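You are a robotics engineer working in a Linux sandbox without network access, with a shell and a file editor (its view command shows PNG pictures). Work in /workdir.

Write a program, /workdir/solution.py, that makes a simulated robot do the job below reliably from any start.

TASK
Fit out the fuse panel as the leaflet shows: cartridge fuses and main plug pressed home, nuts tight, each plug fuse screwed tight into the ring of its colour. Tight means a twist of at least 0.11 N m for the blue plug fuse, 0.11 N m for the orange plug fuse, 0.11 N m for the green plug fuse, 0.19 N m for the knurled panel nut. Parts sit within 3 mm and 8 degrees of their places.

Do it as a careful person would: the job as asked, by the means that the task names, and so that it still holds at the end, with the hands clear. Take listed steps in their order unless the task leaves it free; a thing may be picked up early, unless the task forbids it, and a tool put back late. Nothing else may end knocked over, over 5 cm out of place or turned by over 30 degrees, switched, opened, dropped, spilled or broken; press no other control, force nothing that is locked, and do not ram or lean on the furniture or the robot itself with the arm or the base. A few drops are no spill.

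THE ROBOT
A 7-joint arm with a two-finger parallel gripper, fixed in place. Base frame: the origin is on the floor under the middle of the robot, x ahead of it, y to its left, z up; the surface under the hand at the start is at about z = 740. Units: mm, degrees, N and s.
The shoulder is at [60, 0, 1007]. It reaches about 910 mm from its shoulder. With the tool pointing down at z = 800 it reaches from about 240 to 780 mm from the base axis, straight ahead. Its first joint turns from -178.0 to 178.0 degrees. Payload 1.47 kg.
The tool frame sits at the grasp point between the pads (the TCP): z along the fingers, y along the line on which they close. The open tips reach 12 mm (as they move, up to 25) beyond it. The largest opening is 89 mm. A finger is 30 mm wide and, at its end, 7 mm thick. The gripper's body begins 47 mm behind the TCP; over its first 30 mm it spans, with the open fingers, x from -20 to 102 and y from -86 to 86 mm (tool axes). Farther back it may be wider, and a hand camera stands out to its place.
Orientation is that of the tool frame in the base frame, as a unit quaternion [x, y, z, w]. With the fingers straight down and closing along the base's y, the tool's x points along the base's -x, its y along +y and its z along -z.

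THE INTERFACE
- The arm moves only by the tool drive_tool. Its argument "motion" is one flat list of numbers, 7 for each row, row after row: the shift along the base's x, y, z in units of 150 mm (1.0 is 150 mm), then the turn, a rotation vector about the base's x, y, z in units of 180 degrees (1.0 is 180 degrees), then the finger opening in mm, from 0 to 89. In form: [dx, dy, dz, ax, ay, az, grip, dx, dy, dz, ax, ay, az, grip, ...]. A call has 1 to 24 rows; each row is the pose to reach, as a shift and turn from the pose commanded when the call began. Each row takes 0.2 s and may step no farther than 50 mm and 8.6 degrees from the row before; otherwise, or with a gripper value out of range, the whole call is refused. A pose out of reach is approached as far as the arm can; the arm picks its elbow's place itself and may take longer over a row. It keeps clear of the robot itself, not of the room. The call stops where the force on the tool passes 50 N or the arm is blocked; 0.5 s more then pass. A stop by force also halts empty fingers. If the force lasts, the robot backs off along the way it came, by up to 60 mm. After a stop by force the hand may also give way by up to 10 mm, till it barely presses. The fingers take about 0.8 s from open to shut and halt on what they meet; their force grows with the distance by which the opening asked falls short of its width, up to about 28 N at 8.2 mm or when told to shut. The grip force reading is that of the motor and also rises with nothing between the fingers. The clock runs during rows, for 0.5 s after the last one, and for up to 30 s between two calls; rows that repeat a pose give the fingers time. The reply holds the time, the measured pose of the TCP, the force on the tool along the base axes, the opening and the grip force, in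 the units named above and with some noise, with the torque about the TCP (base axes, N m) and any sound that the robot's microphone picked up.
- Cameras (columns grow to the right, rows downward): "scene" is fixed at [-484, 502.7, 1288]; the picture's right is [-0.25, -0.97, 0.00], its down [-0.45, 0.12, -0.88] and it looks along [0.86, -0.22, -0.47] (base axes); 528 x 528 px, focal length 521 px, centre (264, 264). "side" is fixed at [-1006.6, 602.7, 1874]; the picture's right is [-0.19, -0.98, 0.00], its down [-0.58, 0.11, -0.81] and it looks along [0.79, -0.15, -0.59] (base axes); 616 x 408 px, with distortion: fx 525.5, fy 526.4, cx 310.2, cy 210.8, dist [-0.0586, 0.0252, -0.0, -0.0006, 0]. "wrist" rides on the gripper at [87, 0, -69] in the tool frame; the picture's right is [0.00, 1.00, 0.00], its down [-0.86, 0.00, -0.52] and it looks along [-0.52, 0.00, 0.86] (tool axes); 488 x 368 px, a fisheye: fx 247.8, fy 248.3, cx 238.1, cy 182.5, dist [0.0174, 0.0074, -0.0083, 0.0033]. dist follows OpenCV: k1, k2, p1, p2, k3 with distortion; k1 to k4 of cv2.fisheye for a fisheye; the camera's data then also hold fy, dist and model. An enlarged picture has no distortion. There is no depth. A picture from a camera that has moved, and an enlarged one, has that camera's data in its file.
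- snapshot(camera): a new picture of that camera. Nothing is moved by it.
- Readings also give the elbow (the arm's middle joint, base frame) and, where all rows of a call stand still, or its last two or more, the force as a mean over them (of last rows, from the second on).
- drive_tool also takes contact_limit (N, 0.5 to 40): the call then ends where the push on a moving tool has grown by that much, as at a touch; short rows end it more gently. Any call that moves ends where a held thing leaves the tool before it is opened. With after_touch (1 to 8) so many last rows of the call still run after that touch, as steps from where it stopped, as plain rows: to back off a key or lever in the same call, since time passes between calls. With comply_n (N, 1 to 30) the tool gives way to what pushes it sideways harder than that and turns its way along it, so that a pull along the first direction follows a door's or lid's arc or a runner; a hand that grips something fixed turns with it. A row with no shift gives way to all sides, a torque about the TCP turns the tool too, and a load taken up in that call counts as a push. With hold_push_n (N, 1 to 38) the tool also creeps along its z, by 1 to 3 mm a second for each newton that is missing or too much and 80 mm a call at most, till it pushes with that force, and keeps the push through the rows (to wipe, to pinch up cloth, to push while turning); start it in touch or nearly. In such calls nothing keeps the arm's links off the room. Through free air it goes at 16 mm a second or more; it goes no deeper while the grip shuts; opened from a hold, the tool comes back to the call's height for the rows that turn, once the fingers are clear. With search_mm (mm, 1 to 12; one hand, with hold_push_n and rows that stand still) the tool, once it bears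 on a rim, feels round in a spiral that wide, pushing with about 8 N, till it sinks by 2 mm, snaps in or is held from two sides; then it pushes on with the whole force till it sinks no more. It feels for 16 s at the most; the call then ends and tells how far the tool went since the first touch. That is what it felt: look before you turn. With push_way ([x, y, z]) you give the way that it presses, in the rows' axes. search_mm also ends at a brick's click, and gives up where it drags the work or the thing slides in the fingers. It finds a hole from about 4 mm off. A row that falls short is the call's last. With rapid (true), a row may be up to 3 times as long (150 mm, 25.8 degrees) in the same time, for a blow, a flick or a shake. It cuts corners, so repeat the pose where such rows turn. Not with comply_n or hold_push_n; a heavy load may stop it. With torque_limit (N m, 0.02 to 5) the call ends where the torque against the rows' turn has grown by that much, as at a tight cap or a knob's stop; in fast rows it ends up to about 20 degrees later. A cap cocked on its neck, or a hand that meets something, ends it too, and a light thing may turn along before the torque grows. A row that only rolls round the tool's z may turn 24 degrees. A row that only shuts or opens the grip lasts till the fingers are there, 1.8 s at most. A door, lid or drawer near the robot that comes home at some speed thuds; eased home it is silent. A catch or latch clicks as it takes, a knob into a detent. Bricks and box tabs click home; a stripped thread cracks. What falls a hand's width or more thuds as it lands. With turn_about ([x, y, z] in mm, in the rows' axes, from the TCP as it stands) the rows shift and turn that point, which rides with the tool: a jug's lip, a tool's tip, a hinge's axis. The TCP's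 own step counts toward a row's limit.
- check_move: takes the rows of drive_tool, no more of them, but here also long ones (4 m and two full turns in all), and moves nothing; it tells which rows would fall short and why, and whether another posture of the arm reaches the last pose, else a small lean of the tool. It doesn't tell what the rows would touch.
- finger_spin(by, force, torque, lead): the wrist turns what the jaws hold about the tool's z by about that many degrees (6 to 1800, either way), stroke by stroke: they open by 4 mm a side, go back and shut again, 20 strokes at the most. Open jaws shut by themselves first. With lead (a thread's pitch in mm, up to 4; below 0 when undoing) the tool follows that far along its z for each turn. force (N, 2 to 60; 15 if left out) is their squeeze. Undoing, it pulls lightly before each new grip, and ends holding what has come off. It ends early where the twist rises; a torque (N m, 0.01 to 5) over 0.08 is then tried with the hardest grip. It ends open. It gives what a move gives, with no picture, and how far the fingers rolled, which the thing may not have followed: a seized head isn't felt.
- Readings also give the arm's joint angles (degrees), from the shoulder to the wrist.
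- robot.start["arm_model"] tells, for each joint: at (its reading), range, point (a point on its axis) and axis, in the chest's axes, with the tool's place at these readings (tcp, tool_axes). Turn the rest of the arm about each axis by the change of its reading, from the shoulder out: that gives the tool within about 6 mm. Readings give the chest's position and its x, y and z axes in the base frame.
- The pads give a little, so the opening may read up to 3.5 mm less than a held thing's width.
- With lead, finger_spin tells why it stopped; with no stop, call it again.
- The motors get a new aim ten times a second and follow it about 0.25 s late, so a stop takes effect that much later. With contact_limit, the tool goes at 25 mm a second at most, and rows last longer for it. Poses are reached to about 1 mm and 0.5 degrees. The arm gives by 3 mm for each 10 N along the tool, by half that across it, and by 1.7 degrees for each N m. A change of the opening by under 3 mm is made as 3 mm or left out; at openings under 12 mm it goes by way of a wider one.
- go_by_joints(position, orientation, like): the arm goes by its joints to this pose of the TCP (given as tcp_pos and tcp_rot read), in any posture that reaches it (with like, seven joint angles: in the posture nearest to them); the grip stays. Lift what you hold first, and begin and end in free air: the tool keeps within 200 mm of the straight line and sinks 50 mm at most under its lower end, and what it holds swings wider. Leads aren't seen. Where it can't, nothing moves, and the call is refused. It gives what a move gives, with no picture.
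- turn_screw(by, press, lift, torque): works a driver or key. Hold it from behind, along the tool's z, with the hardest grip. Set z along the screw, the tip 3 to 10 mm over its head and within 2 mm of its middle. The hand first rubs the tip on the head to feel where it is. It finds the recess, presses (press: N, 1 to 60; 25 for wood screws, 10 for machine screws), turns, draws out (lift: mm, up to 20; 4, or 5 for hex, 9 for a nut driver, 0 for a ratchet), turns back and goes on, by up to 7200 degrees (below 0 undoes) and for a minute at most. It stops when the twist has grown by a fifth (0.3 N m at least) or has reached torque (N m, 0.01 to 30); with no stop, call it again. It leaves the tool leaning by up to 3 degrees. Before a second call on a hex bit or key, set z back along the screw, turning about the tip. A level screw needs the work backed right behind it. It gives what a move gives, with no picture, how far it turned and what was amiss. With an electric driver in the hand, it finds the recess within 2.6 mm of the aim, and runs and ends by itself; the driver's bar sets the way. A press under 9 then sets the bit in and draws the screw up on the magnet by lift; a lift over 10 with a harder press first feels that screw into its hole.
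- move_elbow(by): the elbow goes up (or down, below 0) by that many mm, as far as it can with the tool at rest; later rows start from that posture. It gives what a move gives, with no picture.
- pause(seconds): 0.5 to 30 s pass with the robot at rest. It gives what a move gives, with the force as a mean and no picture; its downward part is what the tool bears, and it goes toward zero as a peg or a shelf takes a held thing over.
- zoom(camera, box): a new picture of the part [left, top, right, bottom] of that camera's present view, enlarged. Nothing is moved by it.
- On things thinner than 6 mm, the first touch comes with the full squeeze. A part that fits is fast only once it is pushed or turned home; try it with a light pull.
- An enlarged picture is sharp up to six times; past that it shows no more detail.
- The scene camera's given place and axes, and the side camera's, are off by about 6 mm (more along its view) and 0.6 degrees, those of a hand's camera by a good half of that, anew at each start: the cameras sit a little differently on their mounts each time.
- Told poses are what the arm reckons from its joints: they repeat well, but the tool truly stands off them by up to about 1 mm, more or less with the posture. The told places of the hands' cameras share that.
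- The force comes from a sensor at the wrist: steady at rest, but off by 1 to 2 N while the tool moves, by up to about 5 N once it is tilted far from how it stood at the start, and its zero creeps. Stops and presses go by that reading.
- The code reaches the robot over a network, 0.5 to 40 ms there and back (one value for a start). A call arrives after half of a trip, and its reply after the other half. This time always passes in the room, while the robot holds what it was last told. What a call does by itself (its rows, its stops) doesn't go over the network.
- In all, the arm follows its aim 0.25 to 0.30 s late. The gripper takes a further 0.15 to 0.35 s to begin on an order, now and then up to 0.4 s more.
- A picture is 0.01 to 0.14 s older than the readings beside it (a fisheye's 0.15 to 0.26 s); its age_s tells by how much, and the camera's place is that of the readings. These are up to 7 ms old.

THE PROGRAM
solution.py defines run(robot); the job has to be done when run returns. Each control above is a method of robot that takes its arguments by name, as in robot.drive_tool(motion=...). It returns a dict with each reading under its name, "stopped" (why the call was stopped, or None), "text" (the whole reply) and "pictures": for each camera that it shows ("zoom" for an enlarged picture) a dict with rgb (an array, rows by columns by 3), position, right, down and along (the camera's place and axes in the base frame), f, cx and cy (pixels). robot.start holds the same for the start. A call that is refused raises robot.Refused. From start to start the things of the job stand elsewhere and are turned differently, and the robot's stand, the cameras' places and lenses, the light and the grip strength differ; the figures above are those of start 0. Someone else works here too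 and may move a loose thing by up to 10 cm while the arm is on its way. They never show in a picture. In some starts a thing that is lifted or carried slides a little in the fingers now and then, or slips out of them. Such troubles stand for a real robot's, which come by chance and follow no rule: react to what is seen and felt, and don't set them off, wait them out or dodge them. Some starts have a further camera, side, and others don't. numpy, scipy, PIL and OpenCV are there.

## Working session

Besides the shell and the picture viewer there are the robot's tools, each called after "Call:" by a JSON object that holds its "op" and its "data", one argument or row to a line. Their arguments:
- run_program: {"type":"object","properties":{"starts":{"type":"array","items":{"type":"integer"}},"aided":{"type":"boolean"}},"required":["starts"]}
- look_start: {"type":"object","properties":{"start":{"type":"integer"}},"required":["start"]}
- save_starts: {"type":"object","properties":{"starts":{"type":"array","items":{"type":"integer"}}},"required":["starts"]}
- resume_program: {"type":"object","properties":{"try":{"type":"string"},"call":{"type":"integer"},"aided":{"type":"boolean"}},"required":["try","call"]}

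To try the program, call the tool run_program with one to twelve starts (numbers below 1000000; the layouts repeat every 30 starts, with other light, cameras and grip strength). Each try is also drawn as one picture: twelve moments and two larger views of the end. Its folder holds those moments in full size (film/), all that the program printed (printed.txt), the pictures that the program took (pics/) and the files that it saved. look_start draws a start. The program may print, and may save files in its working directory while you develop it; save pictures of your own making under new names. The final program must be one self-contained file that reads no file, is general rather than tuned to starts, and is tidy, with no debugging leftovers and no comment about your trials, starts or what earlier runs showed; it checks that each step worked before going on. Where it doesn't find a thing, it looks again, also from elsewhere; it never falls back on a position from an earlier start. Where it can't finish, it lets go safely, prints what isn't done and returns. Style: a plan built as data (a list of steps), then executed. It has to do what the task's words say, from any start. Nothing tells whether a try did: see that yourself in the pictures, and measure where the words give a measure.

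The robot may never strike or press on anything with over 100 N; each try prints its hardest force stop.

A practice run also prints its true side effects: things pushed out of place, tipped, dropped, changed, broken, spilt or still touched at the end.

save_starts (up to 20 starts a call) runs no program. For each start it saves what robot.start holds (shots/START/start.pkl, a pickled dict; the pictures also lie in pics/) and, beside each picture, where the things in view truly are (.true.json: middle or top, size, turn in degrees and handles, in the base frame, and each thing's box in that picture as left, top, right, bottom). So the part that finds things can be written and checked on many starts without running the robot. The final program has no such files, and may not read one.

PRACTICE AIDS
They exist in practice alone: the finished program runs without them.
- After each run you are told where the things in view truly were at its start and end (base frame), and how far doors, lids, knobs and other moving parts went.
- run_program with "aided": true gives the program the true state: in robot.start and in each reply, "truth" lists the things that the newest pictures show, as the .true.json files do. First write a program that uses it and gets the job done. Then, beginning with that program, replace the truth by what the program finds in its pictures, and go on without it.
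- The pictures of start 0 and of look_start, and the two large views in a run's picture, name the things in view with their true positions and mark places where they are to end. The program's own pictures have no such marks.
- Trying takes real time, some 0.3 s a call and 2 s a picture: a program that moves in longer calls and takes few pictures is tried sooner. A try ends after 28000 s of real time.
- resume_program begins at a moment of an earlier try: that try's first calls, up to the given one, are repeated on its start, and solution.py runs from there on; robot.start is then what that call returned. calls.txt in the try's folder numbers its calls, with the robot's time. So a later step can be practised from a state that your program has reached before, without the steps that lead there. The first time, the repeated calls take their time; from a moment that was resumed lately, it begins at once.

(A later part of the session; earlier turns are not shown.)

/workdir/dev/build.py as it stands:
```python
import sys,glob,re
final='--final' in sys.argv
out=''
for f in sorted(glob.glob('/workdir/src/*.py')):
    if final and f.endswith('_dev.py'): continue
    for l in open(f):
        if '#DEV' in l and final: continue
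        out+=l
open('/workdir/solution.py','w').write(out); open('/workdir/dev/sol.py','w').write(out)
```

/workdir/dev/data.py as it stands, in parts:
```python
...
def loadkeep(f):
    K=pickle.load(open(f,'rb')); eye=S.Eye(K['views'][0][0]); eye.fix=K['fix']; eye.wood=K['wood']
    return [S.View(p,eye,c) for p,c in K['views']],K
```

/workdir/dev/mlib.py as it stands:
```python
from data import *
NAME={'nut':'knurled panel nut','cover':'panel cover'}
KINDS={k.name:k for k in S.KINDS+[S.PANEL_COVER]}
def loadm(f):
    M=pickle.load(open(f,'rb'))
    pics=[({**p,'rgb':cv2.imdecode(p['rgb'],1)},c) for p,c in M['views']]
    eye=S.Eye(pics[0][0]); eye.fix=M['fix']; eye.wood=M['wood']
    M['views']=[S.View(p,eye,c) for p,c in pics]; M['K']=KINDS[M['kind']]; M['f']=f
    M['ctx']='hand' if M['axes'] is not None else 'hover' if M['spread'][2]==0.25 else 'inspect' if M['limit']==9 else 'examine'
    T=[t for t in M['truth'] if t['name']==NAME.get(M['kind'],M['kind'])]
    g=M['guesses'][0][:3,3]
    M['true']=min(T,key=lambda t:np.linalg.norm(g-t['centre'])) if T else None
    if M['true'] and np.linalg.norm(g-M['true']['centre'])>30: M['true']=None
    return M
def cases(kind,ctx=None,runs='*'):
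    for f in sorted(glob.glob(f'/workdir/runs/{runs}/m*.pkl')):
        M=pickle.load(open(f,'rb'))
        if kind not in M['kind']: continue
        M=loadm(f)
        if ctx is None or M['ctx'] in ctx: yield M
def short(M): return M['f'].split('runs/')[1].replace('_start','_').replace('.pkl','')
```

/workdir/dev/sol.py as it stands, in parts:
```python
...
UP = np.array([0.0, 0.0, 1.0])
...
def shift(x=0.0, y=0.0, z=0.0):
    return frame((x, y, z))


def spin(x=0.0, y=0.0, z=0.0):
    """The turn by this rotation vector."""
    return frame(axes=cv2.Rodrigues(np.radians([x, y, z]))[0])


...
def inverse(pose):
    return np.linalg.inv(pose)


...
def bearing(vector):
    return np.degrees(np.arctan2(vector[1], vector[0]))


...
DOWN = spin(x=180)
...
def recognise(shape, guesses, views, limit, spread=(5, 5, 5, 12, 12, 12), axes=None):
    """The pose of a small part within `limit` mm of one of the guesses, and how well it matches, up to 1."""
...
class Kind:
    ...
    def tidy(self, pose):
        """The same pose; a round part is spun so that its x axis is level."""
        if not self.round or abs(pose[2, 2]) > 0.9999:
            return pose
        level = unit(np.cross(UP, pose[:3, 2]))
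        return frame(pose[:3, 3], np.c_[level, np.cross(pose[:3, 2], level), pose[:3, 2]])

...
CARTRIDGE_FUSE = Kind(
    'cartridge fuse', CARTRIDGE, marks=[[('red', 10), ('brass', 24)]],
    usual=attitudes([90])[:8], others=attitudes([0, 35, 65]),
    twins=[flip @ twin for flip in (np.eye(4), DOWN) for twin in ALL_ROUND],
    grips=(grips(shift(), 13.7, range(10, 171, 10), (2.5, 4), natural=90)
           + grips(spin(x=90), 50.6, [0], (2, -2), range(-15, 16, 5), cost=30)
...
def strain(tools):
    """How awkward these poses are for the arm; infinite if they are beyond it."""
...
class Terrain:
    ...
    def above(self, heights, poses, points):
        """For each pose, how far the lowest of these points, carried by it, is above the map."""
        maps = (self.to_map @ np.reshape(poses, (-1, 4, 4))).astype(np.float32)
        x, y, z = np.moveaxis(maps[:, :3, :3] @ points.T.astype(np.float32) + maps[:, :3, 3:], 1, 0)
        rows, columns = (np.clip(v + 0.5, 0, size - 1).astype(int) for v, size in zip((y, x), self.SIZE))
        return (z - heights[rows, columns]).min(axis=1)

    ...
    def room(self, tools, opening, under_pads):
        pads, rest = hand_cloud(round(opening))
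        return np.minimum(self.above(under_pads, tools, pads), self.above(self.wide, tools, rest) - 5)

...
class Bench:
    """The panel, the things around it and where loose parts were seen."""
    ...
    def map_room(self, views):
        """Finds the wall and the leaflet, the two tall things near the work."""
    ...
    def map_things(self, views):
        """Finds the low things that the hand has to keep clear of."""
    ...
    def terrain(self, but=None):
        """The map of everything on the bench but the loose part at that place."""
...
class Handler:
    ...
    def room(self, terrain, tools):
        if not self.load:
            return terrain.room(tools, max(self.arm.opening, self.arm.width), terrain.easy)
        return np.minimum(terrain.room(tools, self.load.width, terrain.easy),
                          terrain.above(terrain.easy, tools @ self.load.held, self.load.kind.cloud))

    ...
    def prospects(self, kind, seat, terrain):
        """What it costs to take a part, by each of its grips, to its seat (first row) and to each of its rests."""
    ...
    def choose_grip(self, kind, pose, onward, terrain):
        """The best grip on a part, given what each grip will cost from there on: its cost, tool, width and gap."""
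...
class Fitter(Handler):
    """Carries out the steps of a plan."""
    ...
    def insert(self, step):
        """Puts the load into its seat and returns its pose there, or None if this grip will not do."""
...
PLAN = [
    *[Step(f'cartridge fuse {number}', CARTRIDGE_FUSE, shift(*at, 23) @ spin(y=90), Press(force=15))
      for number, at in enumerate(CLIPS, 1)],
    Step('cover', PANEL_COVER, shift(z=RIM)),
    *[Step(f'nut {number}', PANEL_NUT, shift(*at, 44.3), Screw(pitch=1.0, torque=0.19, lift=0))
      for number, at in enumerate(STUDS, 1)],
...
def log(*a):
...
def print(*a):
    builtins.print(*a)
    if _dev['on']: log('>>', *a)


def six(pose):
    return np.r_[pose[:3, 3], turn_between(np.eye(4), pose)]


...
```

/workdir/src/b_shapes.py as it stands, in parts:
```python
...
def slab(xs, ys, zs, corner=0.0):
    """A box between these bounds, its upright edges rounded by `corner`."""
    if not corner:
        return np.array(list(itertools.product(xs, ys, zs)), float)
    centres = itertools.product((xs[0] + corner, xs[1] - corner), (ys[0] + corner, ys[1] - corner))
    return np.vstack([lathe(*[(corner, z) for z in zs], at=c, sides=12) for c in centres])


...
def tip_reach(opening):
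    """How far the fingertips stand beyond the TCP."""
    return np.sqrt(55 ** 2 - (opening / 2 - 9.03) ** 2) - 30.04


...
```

```bash
cd /workdir; cat src/d_parts.py src/e_motion.py; cat dev/h6.py
```

```text
# ---------------------------------------------------------------- parts

@dataclass(frozen=True, eq=False)
class Grip:
    """A way to hold a part: the tool's pose in the part's frame."""
    tool: np.ndarray
    width: float
    cost: float


def grips(anchor, width, pitches, depths, slides=(0, -7, 7), natural=0, cost=0.0):
    """Grips that close along the y of an anchor in the part, pitched about that line."""
    made = []
    for pitch, depth, slide in itertools.product(pitches, depths, slides):
        tool = anchor @ spin(y=pitch) @ DOWN @ shift(slide, 0, depth - tip_reach(width))
        lean = abs(pitch - natural)
        oddness = 8 * (lean > 5) + 0.3 * lean + 2 * abs(depth - depths[0]) + 1.5 * abs(slide)
        made.append(Grip(tool, width, cost + oddness))
    return made


def attitudes(tilts, spins=(0,)):
    """Ways to lie on the bench: each tilt toward all sides, with these turns about the own axis."""
    return [spin(z=heading) @ spin(x=tilt) @ spin(z=own) for tilt in tilts for own in spins
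            for heading in range(0, 360, 360 if tilt in (0, 180) else 24)]


@dataclass(frozen=True, eq=False)
class Kind:
    name: str
    shape: list
    marks: list  # sets of (look, radius) by which it shows from afar
    usual: list  # attitudes to try first
    others: list
    twins: list  # turns that leave it as it was
    grips: list
    stature: float  # how high it stands on the bench
    lean: float  # how far the tool may lean as it puts the part in
    rests: list  # tilts at which it stays put when set down, the best first
    entry: float  # how far above its seat it first meets the panel
    inside: float  # how far above its seat it is sure to have found its way in
    push: float = 0.0  # the force that it takes to get there
    round: bool = True

    @cached_property
    def points(self):
        return np.vstack([points for _, points in self.shape])

    @cached_property
    def radius(self):
        return np.linalg.norm(self.points, axis=1).max()

    @cached_property
    def holds(self):
        return np.array([grip.tool for grip in self.grips])

    @cached_property
    def widths(self):
        return np.array([grip.width for grip in self.grips])

    @cached_property
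    def cloud(self):
        return np.vstack([scatter(points, 6 if self.radius < 50 else 12) for _, points in self.shape])

    def resting(self, tilt):
        """The poses in which it lies at this tilt on a floor through the origin."""
        lift = -carry(spin(x=tilt), self.points)[:, 2].min()
        return shift(z=lift) @ spin(x=tilt) @ np.array(self.twins)

    def tidy(self, pose):
        """The same pose; a round part is spun so that its x axis is level."""
        if not self.round or abs(pose[2, 2]) > 0.9999:
            return pose
        level = unit(np.cross(UP, pose[:3, 2]))
        return frame(pose[:3, 3], np.c_[level, np.cross(pose[:3, 2], level), pose[:3, 2]])

    def nearest(self, pose, seat):
        """The pose on the seat that takes the least turning from this one."""
        twins = [seat @ twin for twin in self.twins]
        goal = max(twins, key=lambda twin: np.sum(twin[:3, :3] * pose[:3, :3]))
        if self.round:
            return frame(seat[:3, 3], (swing(pose[:3, 2], goal[:3, 2]) @ pose)[:3, :3])
        return goal

    def miss(self, pose, seat):
        """How far the part is off its seat: sideways, upward, and in degrees."""
        goal = self.nearest(pose, seat)
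        off = pose[:3, 3] - goal[:3, 3]
        return np.hypot(*off[:2]), off[2], np.linalg.norm(turn_between(goal, pose))


ALL_ROUND = [spin(z=turn) for turn in range(0, 360, 15)]
ANY_PITCH = range(-170, 181, 10)
PAD_CORNERS = (-11.5, 11.5)

CARTRIDGE_FUSE = Kind(
    'cartridge fuse', CARTRIDGE, marks=[[('red', 10), ('brass', 24)]],
    usual=attitudes([90])[:8], others=attitudes([0, 35, 65]),
    twins=[flip @ twin for flip in (np.eye(4), DOWN) for twin in ALL_ROUND],
    grips=(grips(shift(), 13.7, range(10, 171, 10), (2.5, 4), natural=90)
           + grips(spin(x=90), 50.6, [0], (2, -2), range(-15, 16, 5), cost=30)
           + [grip for along in range(-20, 21, 5) for grip in
              grips(shift(z=along), 13.7, range(30, 91, 10), (3,), (0, 11), natural=90, cost=10 + abs(along) / 2)]),
    stature=20, lean=6, rests=[90], entry=9.5, inside=7.7)
PANEL_COVER = Kind(
    'cover', COVER, marks=[], usual=[], others=[], twins=[np.eye(4)],
    grips=[grip for turn, width, cost in ((90, 10, 0), (270, 10, 0), (0, 42.5, 60), (180, 42.5, 60))
           for grip in grips(shift(HANDLE_X, 0, 13) @ spin(z=turn), width, [0], (8,), (0,), cost=cost)],
    stature=22, lean=9, rests=[0], entry=12, inside=4, round=False)
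PANEL_NUT = Kind(
    'nut', NUT, marks=[[('steel', 11), ('foreign', 12)], [('shine', 11)]],
    usual=attitudes([0]), others=attitudes([20, 45, 70, 90, 120, 150, 180]), twins=ALL_ROUND,
    grips=(grips(shift(z=2.5), 23.7, ANY_PITCH, (5.5, 3.5, 1.5))
           + grips(shift(z=2.5), 23.7, (-140, -50, -40, 40, 50, 140), (1.5,), PAD_CORNERS, cost=10)),
    stature=15, lean=45, rests=[0, 90, 104], entry=8.8, inside=8)
PLUG_FUSES = {colour: Kind(
    f'{colour} plug fuse', plug_fuse(colour), marks=[[(colour, 16)]],
    usual=attitudes([0]), others=attitudes([25, 55, 80, 110, 145, 180]), twins=ALL_ROUND,
    grips=(grips(shift(z=11), 32.9, ANY_PITCH, (5, 3))
           + grips(shift(z=11), 32.9, (-140, 140), (3,), PAD_CORNERS, cost=10)),
    stature=36, lean=51, rests=[0, 80, 105], entry=19, inside=10) for colour in COLOURS}
PLUG = Kind(
    'main plug', MAIN_PLUG, marks=[[('ruddy', 21), ('black', 21)], [('black', 20)]],
    usual=attitudes([0], range(0, 180, 20)), others=attitudes([38, 125]) + attitudes([38, 75, 125, 180], (45, 90, 135)),
    twins=[np.eye(4), spin(z=180)],
    grips=(grips(shift(z=13), 11.8, [0], (7,))
           + grips(shift(z=14), 11.8, [-20, -10, 10, 20], (3.5,), cost=4)
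           + [grip for turn in range(0, 180, 15) for grip in
              grips(shift(z=-2) @ spin(z=turn), 42.6, ANY_PITCH, (4,), cost=25)]),
    stature=44, lean=35, rests=[38, 125], entry=13.5, inside=9.5, push=9, round=False)
KINDS = [CARTRIDGE_FUSE, PLUG, *PLUG_FUSES.values(), PANEL_NUT]


# ---------------------------------------------------------------- the arm

SHOULDER = np.array([60.0, 0.0, 1007.0])
LONGEST_STRETCH, MOST_ROLL, MOST_LEAN = 648.0, 170.0, 52.0
GIVE = np.array([0.22, 0.22, 0.55])  # mm for each newton


def outward(points):
    return unit((points - SHOULDER) * (1, 1, 0))


def posture(tools):
    """How far the wrist is from the shoulder, the last joint's angle, and the tool's lean: in all and sideways."""
    at, x, z = tools[..., :3, 3], tools[..., :3, 0], tools[..., :3, 2]
    ahead = outward(at)
    across = unit(ahead - z * np.sum(ahead * z, axis=-1, keepdims=True))
    stretch = np.linalg.norm(at - 247 * z - 76 * across - SHOULDER, axis=-1)
    roll = np.degrees(np.arctan2(np.sum(np.cross(across, x) * z, axis=-1), np.sum(across * x, axis=-1)))
    return stretch, roll, angle(z, -UP), np.abs(angle(z, np.cross(UP, ahead)) - 90)


def strain(tools):
    """How awkward these poses are for the arm; infinite if they are beyond it."""
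    stretch, roll, lean, sideways = posture(tools)
    cost = (0.2 * lean + sideways * (0.15 + ramp(stretch, 560, 640)) + 15 * ramp(np.abs(roll), 140, MOST_ROLL)
            + 30 * ramp(stretch, 590, LONGEST_STRETCH) ** 2 + 30 * ramp(stretch, 330, 220))
    able = (stretch < LONGEST_STRETCH) & (stretch > 210) & (lean < MOST_LEAN) & (np.abs(roll) + sideways < MOST_ROLL)
    return np.where(able, cost, np.inf)


def within_reach(tool):
    """The pose, drawn in toward the robot if the arm would be fully stretched."""
    while posture(tool)[0] > LONGEST_STRETCH - 4 and np.hypot(*(tool[:3, 3] - SHOULDER)[:2]) > 300:
        tool = shift(*-outward(tool[:3, 3])) @ tool
    return tool


def plumb(tool):
    """The same pose with the fingers straight down."""
    return turned(tool, swing(tool[:3, 2], -UP))


def stance(tool):
    """A pose as its place, its lean (a rotation vector) and its roll from the way the arm points."""
    lean = swing(-UP, tool[:3, 2])
    yaw = bearing(lean[:3, :3].T @ tool[:3, 0])
    return np.r_[tool[:3, 3], turn_between(np.eye(4), lean)[:2], wrap(bearing(outward(tool[:3, 3])) - yaw)]


def from_stance(values):
    at, lean, roll = values[:3], values[3:5], values[5]
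    return shift(*at) @ spin(*lean) @ spin(z=bearing(outward(at)) - roll) @ DOWN


def glide(stances, stride=36.0):
    """Rows through these stances, with a short halt at each."""
    rows = []
    for start, end in zip(stances, stances[1:]):
        way = end - start
        swept = abs(wrap(bearing(outward(end[:3])) - bearing(outward(start[:3]))) - way[5])
        count = int(np.ceil(max(np.linalg.norm(way[:3]) / stride, np.hypot(swept, np.hypot(*way[3:5])) / 7.2)))
        if count:
            rows += [from_stance(start + way * min(1, row / count)) for row in range(1, count + 2)]
    return rows or [from_stance(stances[-1])]


def line(start, end, stride):
    """Rows straight from one pose to another."""
    way, turn = end[:3, 3] - start[:3, 3], turn_between(start, end)
    count = max(1, int(np.ceil(max(np.linalg.norm(way) / stride, np.linalg.norm(turn) / 7))))
    return [shift(*way * row / count) @ turned(start, spin(*turn * row / count)) for row in range(1, count + 1)]


class Arm:
    """Drives the tool, and keeps the pose last asked for (aim) beside the one last read (pose)."""

    def __init__(self, robot):
        self.robot, self.opening, self.snaps = robot, min(89.0, robot.start['width']), 0
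        self.note(robot.start)
        self.aim = self.pose

    def note(self, reply):
        self.reply = reply
        self.pose = frame(reply['tcp_pos'], Rotation.from_quat(reply['tcp_rot']).as_matrix())
        self.force, self.twist = np.array(reply['contact_force']), reply['moment'][2]
        self.width, self.joints = reply['width'], reply['joint angles']
        self.snaps += 'snap' in reply['text'].partition('heard:')[2].partition('\n')[0]

    @property
    def holding(self):
        return self.opening == 0 and self.width > 4

    @property
    def stance(self):
        """The stance of the aim, with the roll on the side where the last joint is."""
        values = stance(self.aim)
        values[5] = self.joints[6] + wrap(values[5] - self.joints[6])
        return values

    def call(self, control, **arguments):
        try:
            return getattr(self.robot, control)(**arguments)
        except self.robot.Refused as refusal:
            raise Trouble(f'{control} was refused: {refusal}') from refusal

    def drive(self, poses, **limits):
        """Runs through the poses, in as many calls as it takes. False if it was stopped on the way."""
        poses = list(poses)
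        while poses:
            rows, swept, last = [], 0.0, self.aim
            while poses and len(rows) < 24 and swept < 155:
                swept += np.linalg.norm(turn_between(last, poses[0]))
                last = poses.pop(0)
                rows.append([*(last[:3, 3] - self.aim[:3, 3]) / 150, *turn_between(self.aim, last) / 180, self.opening])
            self.note(self.call('drive_tool', motion=[float(value) for row in rows for value in row], **limits))
            trace(self, rows, last, limits)  #DEV
            if self.reply['stopped'] or 'out of reach' in self.reply['text']:
                self.aim = self.pose
                return False
            self.aim = last
        return True

    def rest(self, rows=2):
        self.drive([self.aim] * rows)

    def fingers(self, opening):
        opening = float(np.clip(opening, 0, 89))
        if opening != self.opening:
            self.opening = opening
            self.rest(1)

    def reach(self, goal, stride=30.0, **limits):
        """Goes straight to a pose, making up for the little by which the arm now stands off its aim."""
        lag = np.clip(self.aim[:3, 3] - self.pose[:3, 3], -2, 2)
        aim = shift(*lag) @ turned(goal, spin(*np.clip(turn_between(self.pose, self.aim), -1, 1) * 0.5))
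        return self.drive(line(self.aim, aim, stride), **limits)

    def bear(self, force, unloaded):
        """Pushes straight down, step by step, up to this force; then eases off where it is."""
        for _ in range(16):
            missing = (0, 0, force + 1) - (self.force - unloaded)
            if missing[2] < 1.5:
                break
            step = np.clip(-missing * GIVE, (-2, -2, -4.5), (2, 2, 0))
            if not self.drive(line(self.aim, shift(*step) @ self.aim, 3)):
                break
        reached = self.pose
        self.drive(line(self.aim, reached, 8))
        return reached

    def mean_twist(self, readings=6):
        twists = []
        for _ in range(readings):
            self.rest(1)
            twists.append(self.twist)
        return np.mean(twists)

    @property
    def askew(self):
        """How far the first joint points past the wrist."""
        return abs(wrap(self.joints[0] - bearing(outward(carry(self.pose, (0, 0, -247))))))

    def raise_elbow(self):
        if self.askew > 25:
            self.note(self.call('move_elbow', by=300))
            self.aim = self.pose
            trace(self, [], self.aim, 'elbow')  #DEV

    def unwind(self):
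        """Takes the plain posture, with the elbow over the line from shoulder to hand. For free air only."""
        like = [bearing(outward(self.aim[:3, 3])), 0, 0, 110, 0, 80, stance(self.aim)[5]]
        log('unwind', self.joints)  #DEV
        with suppress(Trouble):
            self.note(self.call('go_by_joints', position=self.aim[:3, 3].tolist(), like=[float(v) for v in like],
                                orientation=Rotation.from_matrix(self.aim[:3, :3]).as_quat().tolist()))
            self.aim = self.pose
            trace(self, [], self.aim, 'unwind')  #DEV


class Camera:
    """The camera on the hand."""

    def __init__(self, arm):
        self.arm = arm
        picture = arm.reply['pictures']['wrist']
        self.eye, self.calibrated = Eye(picture), False
        self.first = self.view(picture)
        self.mount = inverse(arm.pose) @ self.first.told

    def view(self, picture):
        hand = [carry(self.arm.pose, solid) for solid in finger_solids(self.arm.width) + [PALM]]
        return View(picture, self.eye, hand)

    def snapshot(self):
        return self.view(self.arm.call('snapshot', camera='wrist')['pictures']['wrist'])

    def close_up(self, point, radius):
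        """A picture of what lies within this radius of the point."""
        local = carry(inverse(self.arm.pose @ self.mount), point)
        half = max(30.0, self.first.focal[0] * radius / np.linalg.norm(local))
        if half > 170:
            return self.snapshot()
        size = np.array(self.first.size[::-1])
        middle = np.clip(self.first.project(carry(self.first.told, local), told=True), half, size - half)
        box = [int(round(edge)) for edge in (*middle - half, *middle + half)]
        return self.view(self.arm.call('zoom', camera='wrist', box=box)['pictures']['zoom'])

    def aimed_at(self, point, tool, distance):
        """The tool's pose, turned as given, in which the camera looks at the point from this far."""
        camera = tool[:3, :3] @ self.mount[:3]
        return frame(point - distance * camera[:, 2] - camera[:, 3], tool[:3, :3])


class Terrain:
    """A map of how high things stand, to tell how much room the hand has."""

    STEP, CORNER, SIZE = 1.5, np.array([-720.0, -480.0]), (660, 860)

    def __init__(self, ground, solids, loose=()):
        self.to_map = np.diag([1 / self.STEP, 1 / self.STEP, 1, 1]) @ shift(*-self.CORNER) @ inverse(ground)
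        firm = self.heights(solids)
        crowded = np.maximum(firm, self.heights(loose))
        self.tight, self.wide, self.close, self.easy = (
            cv2.dilate(heights, cv2.getStructuringElement(cv2.MORPH_ELLIPSE, (size, size)))
            for heights, size in ((firm, 3), (firm, 15), (crowded, 3), (crowded, 9)))

    def heights(self, solids):
        heights = np.zeros(self.SIZE, np.float32)
        for solid in sorted((carry(self.to_map, solid) for solid in solids), key=lambda solid: solid[:, 2].max()):
            outline = cv2.convexHull(np.round(solid[:, :2] * 16).astype(np.int32))
            cv2.fillConvexPoly(heights, outline, float(solid[:, 2].max()), shift=4)
        return heights

    def above(self, heights, poses, points):
        """For each pose, how far the lowest of these points, carried by it, is above the map."""
        maps = (self.to_map @ np.reshape(poses, (-1, 4, 4))).astype(np.float32)
        x, y, z = np.moveaxis(maps[:, :3, :3] @ points.T.astype(np.float32) + maps[:, :3, 3:], 1, 0)
        rows, columns = (np.clip(v + 0.5, 0, size - 1).astype(int) for v, size in zip((y, x), self.SIZE))
        return (z - heights[rows, columns]).min(axis=1)

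    def rest_point(self, point, kind):
        """About where the middle of a loose part is, if it lies at this place."""
        floor = point[2] - self.above(self.tight, shift(*point), np.zeros((1, 3)))[0]
        return np.r_[point[:2], min(floor, BENCH + COVER_TOP) + kind.stature / 2]

    def room(self, tools, opening, under_pads):
        pads, rest = hand_cloud(round(opening))
        return np.minimum(self.above(under_pads, tools, pads), self.above(self.wide, tools, rest) - 5)

    def crowding(self, tools, width, gap):
        """The cost of holding something this wide at these poses, and of coming and going with the gap open."""
        if not len(tools):
            return np.zeros(0)
        room = np.min([self.room(tools, width, self.tight),
                       *[self.room(tools @ shift(z=-back), width + gap, self.tight) for back in (0, 12, 30, 55)]], 0)
        hand = np.vstack(hand_cloud(round(width + gap)))
        brushes = [self.above(heights, tools, hand) < 0.8 for heights in (self.easy, self.close)]
        return np.where(room > 0.8, 12 * ramp(room, 3.5, 0.8) + np.dot((15, 45), brushes), np.inf)


BARE_FLOOR = Terrain(np.eye(4), [])
from mlib import *
K=S.CARTRIDGE_FUSE
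class A: stance=np.zeros(6)
for run in (32,33,34,36,38,39):
    d=f'/workdir/runs/018_start{run}'
    views,Kp=loadkeep(sorted(glob.glob(d+'/k*_survey.pkl'))[-1])
    M=[m for m in map(loadm,sorted(glob.glob(d+'/m*.pkl'))[-4:]) if m['ctx']=='examine' and len(m['views'])==2][-1]
    pose,q=S.recognise(K.shape,M['guesses'],M['views'],M['limit']); pose=K.tidy(pose)
    h=S.Fitter.__new__(S.Fitter); h.arm=A(); h.bad_grips=[]; h.bench=b=S.Bench(Kp['panel']); b.fitted={k:(KINDS[n],p) for k,(n,p) in Kp['fitted'].items()}
    views,_=loadkeep(sorted(glob.glob(d+'/k*_survey.pkl'))[0]); [v.cover.pop() for v in views]; b.map_room(views); b.map_things(views); print(T0:=b.terrain().above(b.terrain().tight,np.array([b.panel@S.shift(-100,y) for y in range(-70,0,4)]),np.zeros((1,3))).round()) if run==32 else 0; T=b.terrain(but=pose[:3,3]); t0=time.time()
    on=h.prospects(K,b.panel@S.PLAN[len(b.fitted)].seat,T).min(0)
    c,tool,w,g=h.choose_grip(K,pose,on,T)
    loc=S.inverse(b.panel)
    print(run,S.six(loc@pose)[:3],(loc@pose)[:3,2],'cost %.0f'%c,w,g,'lean %.0f'%S.posture(tool)[2],'t %.1f'%(time.time()-t0))
    if not np.isfinite(c):
        out=[]
        for dist in range(0,106,5):
            way=np.array([S.shift(*a*b.panel[:3,0]) for a in np.linspace(0,dist,20)])
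            flat=S.shift(*pose[:3,3]+(7+S.tip_reach(0))*S.UP)@S.spin(z=S.bearing(b.panel[:3,0]))@S.DOWN
            c,tool,w,g=h.choose_grip(K,way[-1]@pose,on,T)
            np.isfinite(c) and out.append(f"{dist}:{T.above(T.tight,way@pose,S.slab((0,),(0,),(-21,0,21))).min():.0f}/{T.room(way@flat,0,T.tight).min():.0f}/{c:.0f}"+(f'w{w:.0f}g{g}' if np.isfinite(c) else ''))
        print('   ',' '.join(out))
```

```bash
cd /workdir; cat > /tmp/e1.py <<'EOF'
import sys; sys.path.insert(0,'/workdir/dev'); from ed import sub
sub('g', '''        arm, kind = self.arm, CARTRIDGE_FUSE
        flat = ...        log('draw out', cost, None if way is None else way[:3, 3])  #DEV
''', '''        arm, kind, panel = self.arm, CARTRIDGE_FUSE, self.bench.panel
        flat = shift(*pose[:3, 3] + (7 + tip_reach(0)) * UP) @ spin(z=bearing(panel[:3, 0]))
        flat = min((flat @ spin(z=turn) @ DOWN for turn in (0, 180)), key=strain)
        tools = [flat @ shift(y=aside) for aside in (0, -2, 2, -3.5, 3.5)]
        ways = []
        for distance in range(-100, 101, 5):
            way = np.array([shift(*along * panel[:3, 0]) for along in np.linspace(0, distance, 20)])
            clear = [tool for tool in tools if terrain.room(way @ tool, 0, terrain.tight).min() > 0.8
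                     and np.isfinite(strain(way @ tool)).all()]
            if clear and terrain.above(terrain.tight, way @ pose, slab((0,), (0,), (-21, 0, 21))).min() > 2:
                cost = self.choose_grip(kind, way[-1] @ pose, onward, terrain)[0]
                ways.append((cost + abs(distance), clear[0], way[-1]))
        cost, tool, way = min(ways, key=lambda entry: entry[0], default=(np.inf, None, None))
        log('draw out', cost, None if way is None else way[:3, 3])  #DEV
''')
EOF
python3 /tmp/e1.py; python3 dev/build.py; cat > dev/h7.py <<'EOF'
from mlib import *
K=S.CARTRIDGE_FUSE
class A: stance=np.zeros(6)
for run in (32,33,34,36,38):
    d=f'/workdir/runs/018_start{run}'
    views,Kp=loadkeep(sorted(glob.glob(d+'/k*_survey.pkl'))[-1])
    M=[m for m in map(loadm,sorted(glob.glob(d+'/m*.pkl'))[-4:]) if m['ctx']=='examine' and len(m['views'])==2][-1]
    pose,q=S.recognise(K.shape,M['guesses'],M['views'],M['limit']); pose=K.tidy(pose)
    h=S.Fitter.__new__(S.Fitter); h.arm=A(); h.bad_grips=[]; h.bench=b=S.Bench(Kp['panel']); b.fitted={k:(KINDS[n],p) for k,(n,p) in Kp['fitted'].items()}
    views,_=loadkeep(sorted(glob.glob(d+'/k*_survey.pkl'))[0]); [v.cover.pop() for v in views]; b.map_room(views); b.map_things(views); T=b.terrain(but=pose[:3,3]); t0=time.time()
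    on=h.prospects(K,b.panel@S.PLAN[len(b.fitted)].seat,T).min(0)
    loc=S.inverse(b.panel)
    print(run,S.six(loc@pose)[:3],(loc@pose)[:3,2])
    flat=S.shift(*pose[:3,3]+(7+S.tip_reach(0))*S.UP)@S.spin(z=S.bearing(b.panel[:3,0]))@S.DOWN
    for dist in (0,25,50):
        way=np.array([S.shift(*a*b.panel[:3,0]) for a in np.linspace(0,dist,20)])
        print('  ',dist,[round(float(T.room(way@flat@S.shift(y=a),0,T.tight).min()),1) for a in (0,-2,2,-3.5,3.5)])
EOF
cd dev; python3 h7.py; grep -n "def hand_cloud" -A22 ../src/b_shapes.py; grep -n "def finger_solids" -B3 -A14 ../src/b_shapes.py
```

```text
32 [-122.51  -51.37   14.34] [ 0.98 -0.19  0.  ]
   0 [10.1, 11.3, 6.3, 11.3, -12.7]
   25 [10.1, 11.3, 6.3, 11.3, -12.7]
   50 [10.1, 11.3, 6.3, 11.3, -12.7]
33 [-93.13  -1.31  16.71] [1.   0.01 0.01]
   0 [13.7, 13.7, 13.7, 13.7, 13.7]
   25 [-12.3, -12.3, -12.3, -12.3, -12.3]
   50 [-12.9, -12.9, -12.9, -12.9, -12.9]
34 [-135.8   -35.33   14.17] [ 0.23 -0.97  0.  ]
   0 [-12.8, -12.8, -12.8, -12.8, -12.8]
   25 [-12.8, -12.8, -12.8, -12.8, -12.8]
   50 [-12.8, -12.8, -12.8, -12.8, -12.8]
36 [-121.41  -49.55   13.64] [ 0.97 -0.23  0.  ]
   0 [10.6, 10.6, 9.4, 6.5, 5.6]
   25 [10.6, 10.6, 9.4, 6.5, 5.6]
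   50 [10.6, 10.6, 9.4, 6.5, 5.6]
38 [-110.14   54.4    13.85] [ 1. -0. -0.]
   0 [-13.1, -13.1, 2.1, -13.1, 13.9]
   25 [-13.1, -13.1, 2.1, -13.1, 13.9]
   50 [-13.1, -13.1, 2.1, -13.1, 13.9]
155:def hand_cloud(opening):
156-    """Points on the two pads, and on the rest of the hand."""
157-    fingers = finger_solids(opening)
158-    return (np.vstack([scatter(solid, 6) for solid in fingers[:2]]),
159-            np.vstack([scatter(solid, 22) for solid in fingers[2:] + HAND_SOLIDS]))
131-    return np.sqrt(55 ** 2 - (opening / 2 - 9.03) ** 2) - 30.04
132-
133-
134:def finger_solids(opening):
135-    inner, tip = opening / 2, tip_reach(opening)
136-    knee_y, knee_z = 55 + 0.35 * opening, -45 - 0.28 * opening
137-    pad = np.vstack([slab((-15, 15), (inner, inner + 7), (tip,)),
138-                     slab((-15, 15), (inner, inner + 11), (tip - 38,))])
139-    link = np.vstack([slab((-13, 13), (inner + 2, inner + 18), (tip - 40,)),
140-                      slab((-13, 13), (knee_y,), (knee_z - 8, knee_z + 8)),
141-                      slab((-13, 13), (15,), (-70,))])
142-    return [solid * (1, side, 1) for solid in (pad, link) for side in (-1, 1)]
143-
144-
145-PALM = np.vstack([slab((-23, 23), (-51, 51), (-47,)), slab((-27, 27), (-51, 51), (-75,))])
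146-HAND_SOLIDS = [
147-    np.vstack([slab((-23, 23), (-51, 51), (-47,)), slab((-37, 37), (-51, 51), (-152,))]),
148-    slab((-57, -34), (-18, 18), (-122, -83)),
```

Call:
{"op": "run_program", "data": {
  "starts": [32,36,38],
  "aided": true
}}

```text
start 32: the program ran to its end; ended at 258 s after 142 calls; force stops 0; side effects: none; picture: runs/019_start32/film.png
truly, at the start (base frame, mm): panel cover middle [378.0, 267.0, 751.0], turned -38.0 degrees; cartridge fuse middle [248.0, 489.0, 761.0], turned -45.0 degrees; cartridge fuse middle [282.0, 523.0, 761.0], turned -45.0 degrees; knurled panel nut middle [189.0, 362.0, 747.0], turned 38.0 degrees; knurled panel nut middle [169.0, 566.0, 747.0], turned -173.0 degrees; blue plug fuse middle [701.0, 87.0, 758.0], turned -140.0 degrees; orange plug fuse middle [751.0, 128.0, 758.0], turned -14.0 degrees; green plug fuse middle [567.0, 78.0, 758.0], turned -114.0 degrees; blue plug fuse middle [712.0, 227.0, 758.0], turned -20.0 degrees; main plug middle [485.0, 610.0, 762.0], turned -119.0 degrees; fuse panel middle [499.0, 385.0, 763.0], turned -45.0 degrees; fuse parts board middle [269.0, 509.0, 752.0], turned -45.0 degrees
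truly, at the end (base frame, mm): panel cover middle [378.0, 267.0, 751.0], turned -38.0 degrees; cartridge fuse middle [249.0, 489.0, 761.0], turned -45.0 degrees; cartridge fuse middle [457.0, 504.0, 754.0], turned -45.0 degrees; knurled panel nut middle [189.0, 362.0, 747.0], turned 38.0 degrees; knurled panel nut middle [169.0, 566.0, 747.0], turned -173.0 degrees; blue plug fuse middle [701.0, 87.0, 758.0], turned -140.0 degrees; orange plug fuse middle [751.0, 128.0, 758.0], turned -14.0 degrees; green plug fuse middle [567.0, 78.0, 758.0], turned -114.0 degrees; blue plug fuse middle [712.0, 227.0, 758.0], turned -20.0 degrees; main plug middle [485.0, 610.0, 762.0], turned -119.0 degrees; fuse panel middle [499.0, 385.0, 763.0], turned -45.0 degrees; fuse parts board middle [269.0, 510.0, 752.0], turned -45.0 degrees; drilled fuse block middle [622.0, 156.0, 751.0], turned -45.0 degrees; fuse panel leaflet middle [741.0, 478.0, 873.0], turned -57.0 degrees
truly, parts that move: green mailer right inner wall turns from 90 (shut) to 0 (open) degrees: -0 at the start, -0 to -0 on the way, -0 at the end; green mailer right wall top turns from 90 (shut) to 0 (open) degrees: -0 at the start, -0 to -0 on the way, -0 at the end; green mailer right outer wall turns from 90 (shut) to 0 (open) degrees: -0 at the start, -0 to -0 on the way, -0 at the end; green mailer right front ear turns from 90 (shut) to 0 (open) degrees: -0 at the start, -0 to -0 on the way, -0 at the end; green mailer right back ear turns from 90 (shut) to 0 (open) degrees: 0 at the start, 0 to 0 on the way, 0 at the end; green mailer right lid wing turns from 90 (shut) to 0 (open) degrees: 0 at the start, 0 to 0 on the way, 0 at the end
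cartridge fuse 1: test drop
cartridge fuse 1: the cartridge fuse cannot be gripped where it lies
cartridge fuse 1: the cartridge fuse cannot be gripped where it lies
cartridge fuse 1: the cartridge fuse cannot be gripped where it lies
not done: cartridge fuse 1, cartridge fuse 2

start 36: the program ran to its end; ended at 345 s after 198 calls; force stops 0; side effects: none; picture: runs/019_start36/film.png
truly, at the start (base frame, mm): panel cover middle [419.0, 154.0, 751.0], turned 129.0 degrees; cartridge fuse middle [284.0, 383.0, 761.0], turned -45.0 degrees; cartridge fuse middle [317.0, 416.0, 761.0], turned -45.0 degrees; knurled panel nut middle [229.0, 453.0, 747.0], turned 155.0 degrees; knurled panel nut middle [436.0, 553.0, 747.0], turned 28.0 degrees; blue plug fuse middle [632.0, -97.0, 758.0], turned -2.0 degrees; orange plug fuse middle [763.0, -5.0, 758.0], turned -81.0 degrees; green plug fuse middle [705.0, 163.0, 758.0], turned 40.0 degrees; blue plug fuse middle [529.0, -47.0, 758.0], turned 145.0 degrees; main plug middle [464.0, 508.0, 758.0], turned 71.0 degrees; drilled fuse block middle [658.0, 49.0, 751.0], turned -45.0 degrees
truly, at the end (base frame, mm): panel cover middle [419.0, 154.0, 751.0], turned 129.0 degrees; cartridge fuse middle [414.0, 334.0, 756.0], turned 111.0 degrees; cartridge fuse middle [483.0, 367.0, 763.0], turned 135.0 degrees; knurled panel nut middle [229.0, 453.0, 747.0], turned 155.0 degrees; knurled panel nut middle [436.0, 553.0, 747.0], turned 28.0 degrees; blue plug fuse middle [632.0, -97.0, 758.0], turned -2.0 degrees; orange plug fuse middle [763.0, -5.0, 758.0], turned -81.0 degrees; green plug fuse middle [705.0, 163.0, 758.0], turned 40.0 degrees; blue plug fuse middle [529.0, -47.0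, 758.0], turned 145.0 degrees; main plug middle [464.0, 508.0, 758.0], turned 71.0 degrees; fuse panel middle [534.0, 279.0, 763.0], turned -45.0 degrees; fuse parts board middle [305.0, 404.0, 752.0], turned -45.0 degrees; drilled fuse block middle [658.0, 49.0, 751.0], turned -45.0 degrees; fuse panel leaflet middle [721.0, 437.0, 873.0], turned -33.0 degrees
truly, parts that move: green mailer right inner wall turns from 90 (shut) to 0 (open) degrees: -0 at the start, -0 to -0 on the way, -0 at the end; green mailer right wall top turns from 90 (shut) to 0 (open) degrees: -0 at the start, -0 to -0 on the way, -0 at the end; green mailer right outer wall turns from 90 (shut) to 0 (open) degrees: -0 at the start, -0 to -0 on the way, -0 at the end; green mailer right front ear turns from 90 (shut) to 0 (open) degrees: -0 at the start, -0 to -0 on the way, -0 at the end; green mailer right back ear turns from 90 (shut) to 0 (open) degrees: 0 at the start, 0 to 0 on the way, 0 at the end
cartridge fuse 1: test drop
done: cartridge fuse 1
cartridge fuse 2: test drop
cartridge fuse 2: the cartridge fuse cannot be gripped where it lies
cartridge fuse 2: the cartridge fuse cannot be gripped where it lies
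cartridge fuse 2: the cartridge fuse cannot be gripped where it lies
not done: cartridge fuse 2

start 38: the program ran to its end; ended at 221 s after 131 calls; force stops 0; side effects: none; picture: runs/019_start38/film.png
truly, at the start (base frame, mm): panel cover middle [374.0, 258.0, 751.0], turned -42.0 degrees; cartridge fuse middle [238.0, 518.0, 761.0], turned -38.0 degrees; cartridge fuse middle [268.0, 556.0, 761.0], turned -38.0 degrees; knurled panel nut middle [170.0, 389.0, 747.0], turned -148.0 degrees; knurled panel nut middle [283.0, 661.0, 755.0], turned 71.0 degrees; blue plug fuse middle [599.0, 21.0, 758.0], turned -104.0 degrees; orange plug fuse middle [752.0, 129.0, 758.0], turned 51.0 degrees; green plug fuse middle [692.0, 65.0, 758.0], turned -172.0 degrees; blue plug fuse middle [725.0, 204.0, 758.0], turned -79.0 degrees; main plug middle [113.0, 421.0, 762.0], turned 120.0 degrees; drilled fuse block middle [622.0, 156.0, 751.0], turned -45.0 degrees; fuse panel middle [499.0, 385.0, 763.0], turned -45.0 degrees
truly, at the end (base frame, mm): panel cover middle [374.0, 258.0, 751.0], turned -42.0 degrees; cartridge fuse middle [238.0, 518.0, 761.0], turned -38.0 degrees; cartridge fuse middle [428.0, 507.0, 754.0], turned 35.0 degrees; knurled panel nut middle [170.0, 389.0, 747.0], turned -148.0 degrees; knurled panel nut middle [283.0, 661.0, 755.0], turned 71.0 degrees; blue plug fuse middle [599.0, 21.0, 758.0], turned -104.0 degrees; orange plug fuse middle [752.0, 129.0, 758.0], turned 51.0 degrees; green plug fuse middle [692.0, 65.0, 758.0], turned -172.0 degrees; blue plug fuse middle [725.0, 204.0, 758.0], turned -79.0 degrees; main plug middle [113.0, 421.0, 762.0], turned 120.0 degrees; fuse panel middle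 [499.0, 385.0, 763.0], turned -45.0 degrees; fuse parts board middle [256.0, 541.0, 752.0], turned -38.0 degrees; drilled fuse block middle [622.0, 156.0, 751.0], turned -45.0 degrees; fuse panel leaflet middle [690.0, 532.0, 873.0], turned -60.0 degrees
truly, parts that move: green mailer right inner wall turns from 90 (shut) to 0 (open) degrees: -0 at the start, -0 to -0 on the way, -0 at the end; green mailer right wall top turns from 90 (shut) to 0 (open) degrees: -0 at the start, -0 to -0 on the way, -0 at the end; green mailer right outer wall turns from 90 (shut) to 0 (open) degrees: -0 at the start, -0 to -0 on the way, -0 at the end; green mailer right front ear turns from 90 (shut) to 0 (open) degrees: -0 at the start, -0 to -0 on the way, -0 at the end; green mailer right back ear turns from 90 (shut) to 0 (open) degrees: 0 at the start, 0 to 0 on the way, 0 at the end
cartridge fuse 1: test drop
cartridge fuse 1: the cartridge fuse cannot be gripped where it lies
cartridge fuse 1: the cartridge fuse cannot be gripped where it lies
cartridge fuse 1: the cartridge fuse cannot be gripped where it lies
not done: cartridge fuse 1, cartridge fuse 2
```

```bash
cd /workdir; for s in 32 36 38; do echo == $s; grep -v "^[0-9/]* grip cost inf" runs/019_start$s/log.txt | grep -E "DROP|examine|draw out|grip|>>|!" | cut -c1-170 | tail -32; done
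```

```text
== 32
62/77 examine cartridge fuse 0.98 at [-249.3  -56.9   20.2] tilt 89.8 err [ 0.5 -0.7 -0.4] t8
66/81 examine cartridge fuse 0.92 at [-249.8  -57.    20.7] tilt 90.0 err [ 0.1 -0.3 -0. ] t8
66/82 grip cost -3.10 onward -4.77 width 13.70 gap 16 pitch 90.00 posture [492.4  -68.09   0.04   0.04]
82/97 TEST DROP at [-137.2    4.4   86.3] tilt 89.7 err [123.  -36.8  65.6] t8
84/99 >> cartridge fuse 1: test drop
120/147 examine cartridge fuse 0.94 at [-114.4   54.1   14.7] tilt 89.7 err [-0.8  0.3  1. ] t49
124/153 examine cartridge fuse 0.62 at [-114.    54.1   14.1] tilt 89.8 err [-0.5  0.1  0.4] t49
124/154 grip cost 233.18 onward 150.00 width 50.60 gap 8 pitch 90.00 posture [551.8    2.82   0.16   0.16]
124/154 grip cost 217.16 onward 150.00 width 50.60 gap 16 pitch 90.00 posture [551.57   2.36   0.16   0.16]
124/155 grip cost 297.07 onward 150.00 width 50.60 gap 5 pitch 90.00 posture [551.04  -0.83   0.16   0.16]
124/155 grip cost 244.68 onward 150.00 width 50.60 gap 8 pitch 90.00 posture [551.24  -1.29   0.16   0.16]
124/155 draw out 267.16 [ 35.34 -35.37   0.  ]
137/166 >> cartridge fuse 1: the cartridge fuse cannot be gripped where it lies
177/212 examine cartridge fuse 0.92 at [-114.1   54.1   15. ] tilt 89.6 err [-0.7  0.3  1.4] t49
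181/218 examine cartridge fuse 0.62 at [-113.5   54.2   14.1] tilt 89.7 err [-0.3 -0.1  0.4] t49
181/219 grip cost 329.35 onward 150.00 width 50.60 gap 5 pitch 90.00 posture [621.12   3.33  15.     0.52]
181/220 grip cost 233.79 onward 150.00 width 50.60 gap 8 pitch 90.00 posture [551.89   2.76   0.32   0.32]
181/220 grip cost 217.78 onward 150.00 width 50.60 gap 16 pitch 90.00 posture [551.65   2.31   0.32   0.32]
181/220 grip cost 262.11 onward 150.00 width 50.60 gap 8 pitch 90.00 posture [620.14  -0.91  15.     0.54]
181/220 grip cost 244.49 onward 150.00 width 50.60 gap 8 pitch 90.00 posture [551.3   -1.34   0.32   0.32]
181/221 draw out 267.78 [ 35.35 -35.36   0.  ]
194/233 >> cartridge fuse 1: the cartridge fuse cannot be gripped where it lies
232/284 examine cartridge fuse 0.95 at [-114.5   53.7   14.8] tilt 89.8 err [-1.   0.2  1.2] t49
236/290 examine cartridge fuse 0.62 at [-113.8   53.7   13.7] tilt 89.8 err [-0.5 -0.2  0.1] t49
236/292 grip cost 234.76 onward 150.00 width 50.60 gap 8 pitch 90.00 posture [551.71   2.81   0.23   0.23]
236/292 grip cost 218.74 onward 150.00 width 50.60 gap 16 pitch 90.00 posture [551.47   2.36   0.23   0.23]
236/293 grip cost 298.65 onward 150.00 width 50.60 gap 5 pitch 90.00 posture [550.93  -0.84   0.23   0.23]
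236/293 grip cost 246.04 onward 150.00 width 50.60 gap 8 pitch 90.00 posture [551.02  -1.3    0.23   0.23]
236/293 draw out 268.74 [ 35.34 -35.37   0.  ]
250/305 >> cartridge fuse 1: the cartridge fuse cannot be gripped where it lies
258/313 >> not done: cartridge fuse 1, cartridge fuse 2
== 36
63/82 examine cartridge fuse 0.99 at [-249.   -56.9   20.2] tilt 90.1 err [-0.1  0.1 -0.7] t8
68/87 examine cartridge fuse 0.92 at [-249.4  -57.    20.6] tilt 90.1 err [-0.5  0.4 -0.3] t8
68/87 grip cost -4.05 onward -5.74 width 13.70 gap 16 pitch 90.00 posture [413.62 -76.65   0.06   0.06]
84/103 TEST DROP at [-108.4   20.    86.9] tilt 90.0 err [153.6 -45.3  66. ] t8
87/106 >> cartridge fuse 1: test drop
120/151 grip cost 31.43 onward -5.76 width 13.70 gap 16 pitch 90.00 posture [496.2   88.41  23.1   23.09]
163/198       ! ['heard: snap']
174/213 >> done: cartridge fuse 1
177/216 examine cartridge fuse 0.90 at [-249.5 -104.5   20.1] tilt 90.3 err [-1.6 -0.9 -0.7] t8
181/221 examine cartridge fuse 0.95 at [-249.9 -104.    21.2] tilt 90.0 err [-1.4 -0.2  0.3] t8
181/221 grip cost -4.40 onward -5.80 width 13.70 gap 16 pitch 90.00 posture [367.52 104.73   0.01   0.01]
200/238 TEST DROP at [-124.3  -40.6   56.9] tilt 90.1 err [-66.8 -28.1  34.1] t24
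203/240 >> cartridge fuse 2: test drop
241/289 examine cartridge fuse 0.68 at [-124.9  -47.    17.4] tilt 95.4 err [-1.5  0.2  1.5] t46
246/295 examine cartridge fuse 0.81 at [-124.   -46.9   15.8] tilt 94.9 err [-0.8 -0.3 -0.1] t46
246/298 draw out inf [ 0. -0.  0.]
246/298 >> cartridge fuse 2: the cartridge fuse cannot be gripped where it lies
286/348 examine cartridge fuse 0.70 at [-124.8  -47.3   17.3] tilt 95.4 err [-1.5 -0.1  1.4] t46
290/354 examine cartridge fuse 0.83 at [-124.4  -47.2   16.2] tilt 94.9 err [-1.1 -0.3  0.3] t46
290/358 draw out inf [ 0. -0.  0.]
290/358 >> cartridge fuse 2: the cartridge fuse cannot be gripped where it lies
330/404 examine cartridge fuse 0.69 at [-125.1  -47.    17.2] tilt 95.3 err [-1.5  0.1  1.3] t46
335/409 examine cartridge fuse 0.85 at [-124.4  -47.    16. ] tilt 94.9 err [-1.  -0.3  0.1] t46
335/414 draw out inf [ 0. -0.  0.]
335/414 >> cartridge fuse 2: the cartridge fuse cannot be gripped where it lies
345/420 >> not done: cartridge fuse 2
== 38
68/83 examine cartridge fuse 0.98 at [-282.3  -43.1   20.2] tilt 89.9 err [ 0.1 -1.3 -0.3] t8
72/88 examine cartridge fuse 0.93 at [-283.2  -43.4   21.1] tilt 90.2 err [-0.7 -0.9  0.6] t8
72/89 grip cost -2.85 onward -4.78 width 13.70 gap 16 pitch 90.00 posture [516.88 -72.42   0.18   0.17]
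88/105 TEST DROP at [-144.4    8.3   85.9] tilt 90.1 err [134.  -62.6  65.3] t8
91/107 >> cartridge fuse 1: test drop
126/154 examine cartridge fuse 0.52 at [-135.8   35.6   13.7] tilt 87.3 err [-0.6 -1.3  0.2] t128
131/160 examine cartridge fuse 0.60 at [-136.4   35.6   14.1] tilt 90.7 err [-1.  -0.8  0.5] t128
131/160 draw out inf None
131/160 >> cartridge fuse 1: the cartridge fuse cannot be gripped where it lies
169/206 examine cartridge fuse 0.52 at [-136.4   35.9   14.2] tilt 87.5 err [-0.5 -0.8  0.6] t128
174/212 examine cartridge fuse 0.63 at [-136.7   35.8   14.3] tilt 90.4 err [-0.8 -0.7  0.7] t128
174/213 draw out inf None
174/213 >> cartridge fuse 1: the cartridge fuse cannot be gripped where it lies
209/257 examine cartridge fuse 0.52 at [-136.3   35.9   14.1] tilt 87.5 err [-0.5 -0.7  0.6] t128
214/262 examine cartridge fuse 0.62 at [-136.5   35.6   14.4] tilt 89.5 err [-0.9 -0.7  0.9] t128
214/263 draw out inf None
214/263 >> cartridge fuse 1: the cartridge fuse cannot be gripped where it lies
221/269 >> not done: cartridge fuse 1, cartridge fuse 2
```

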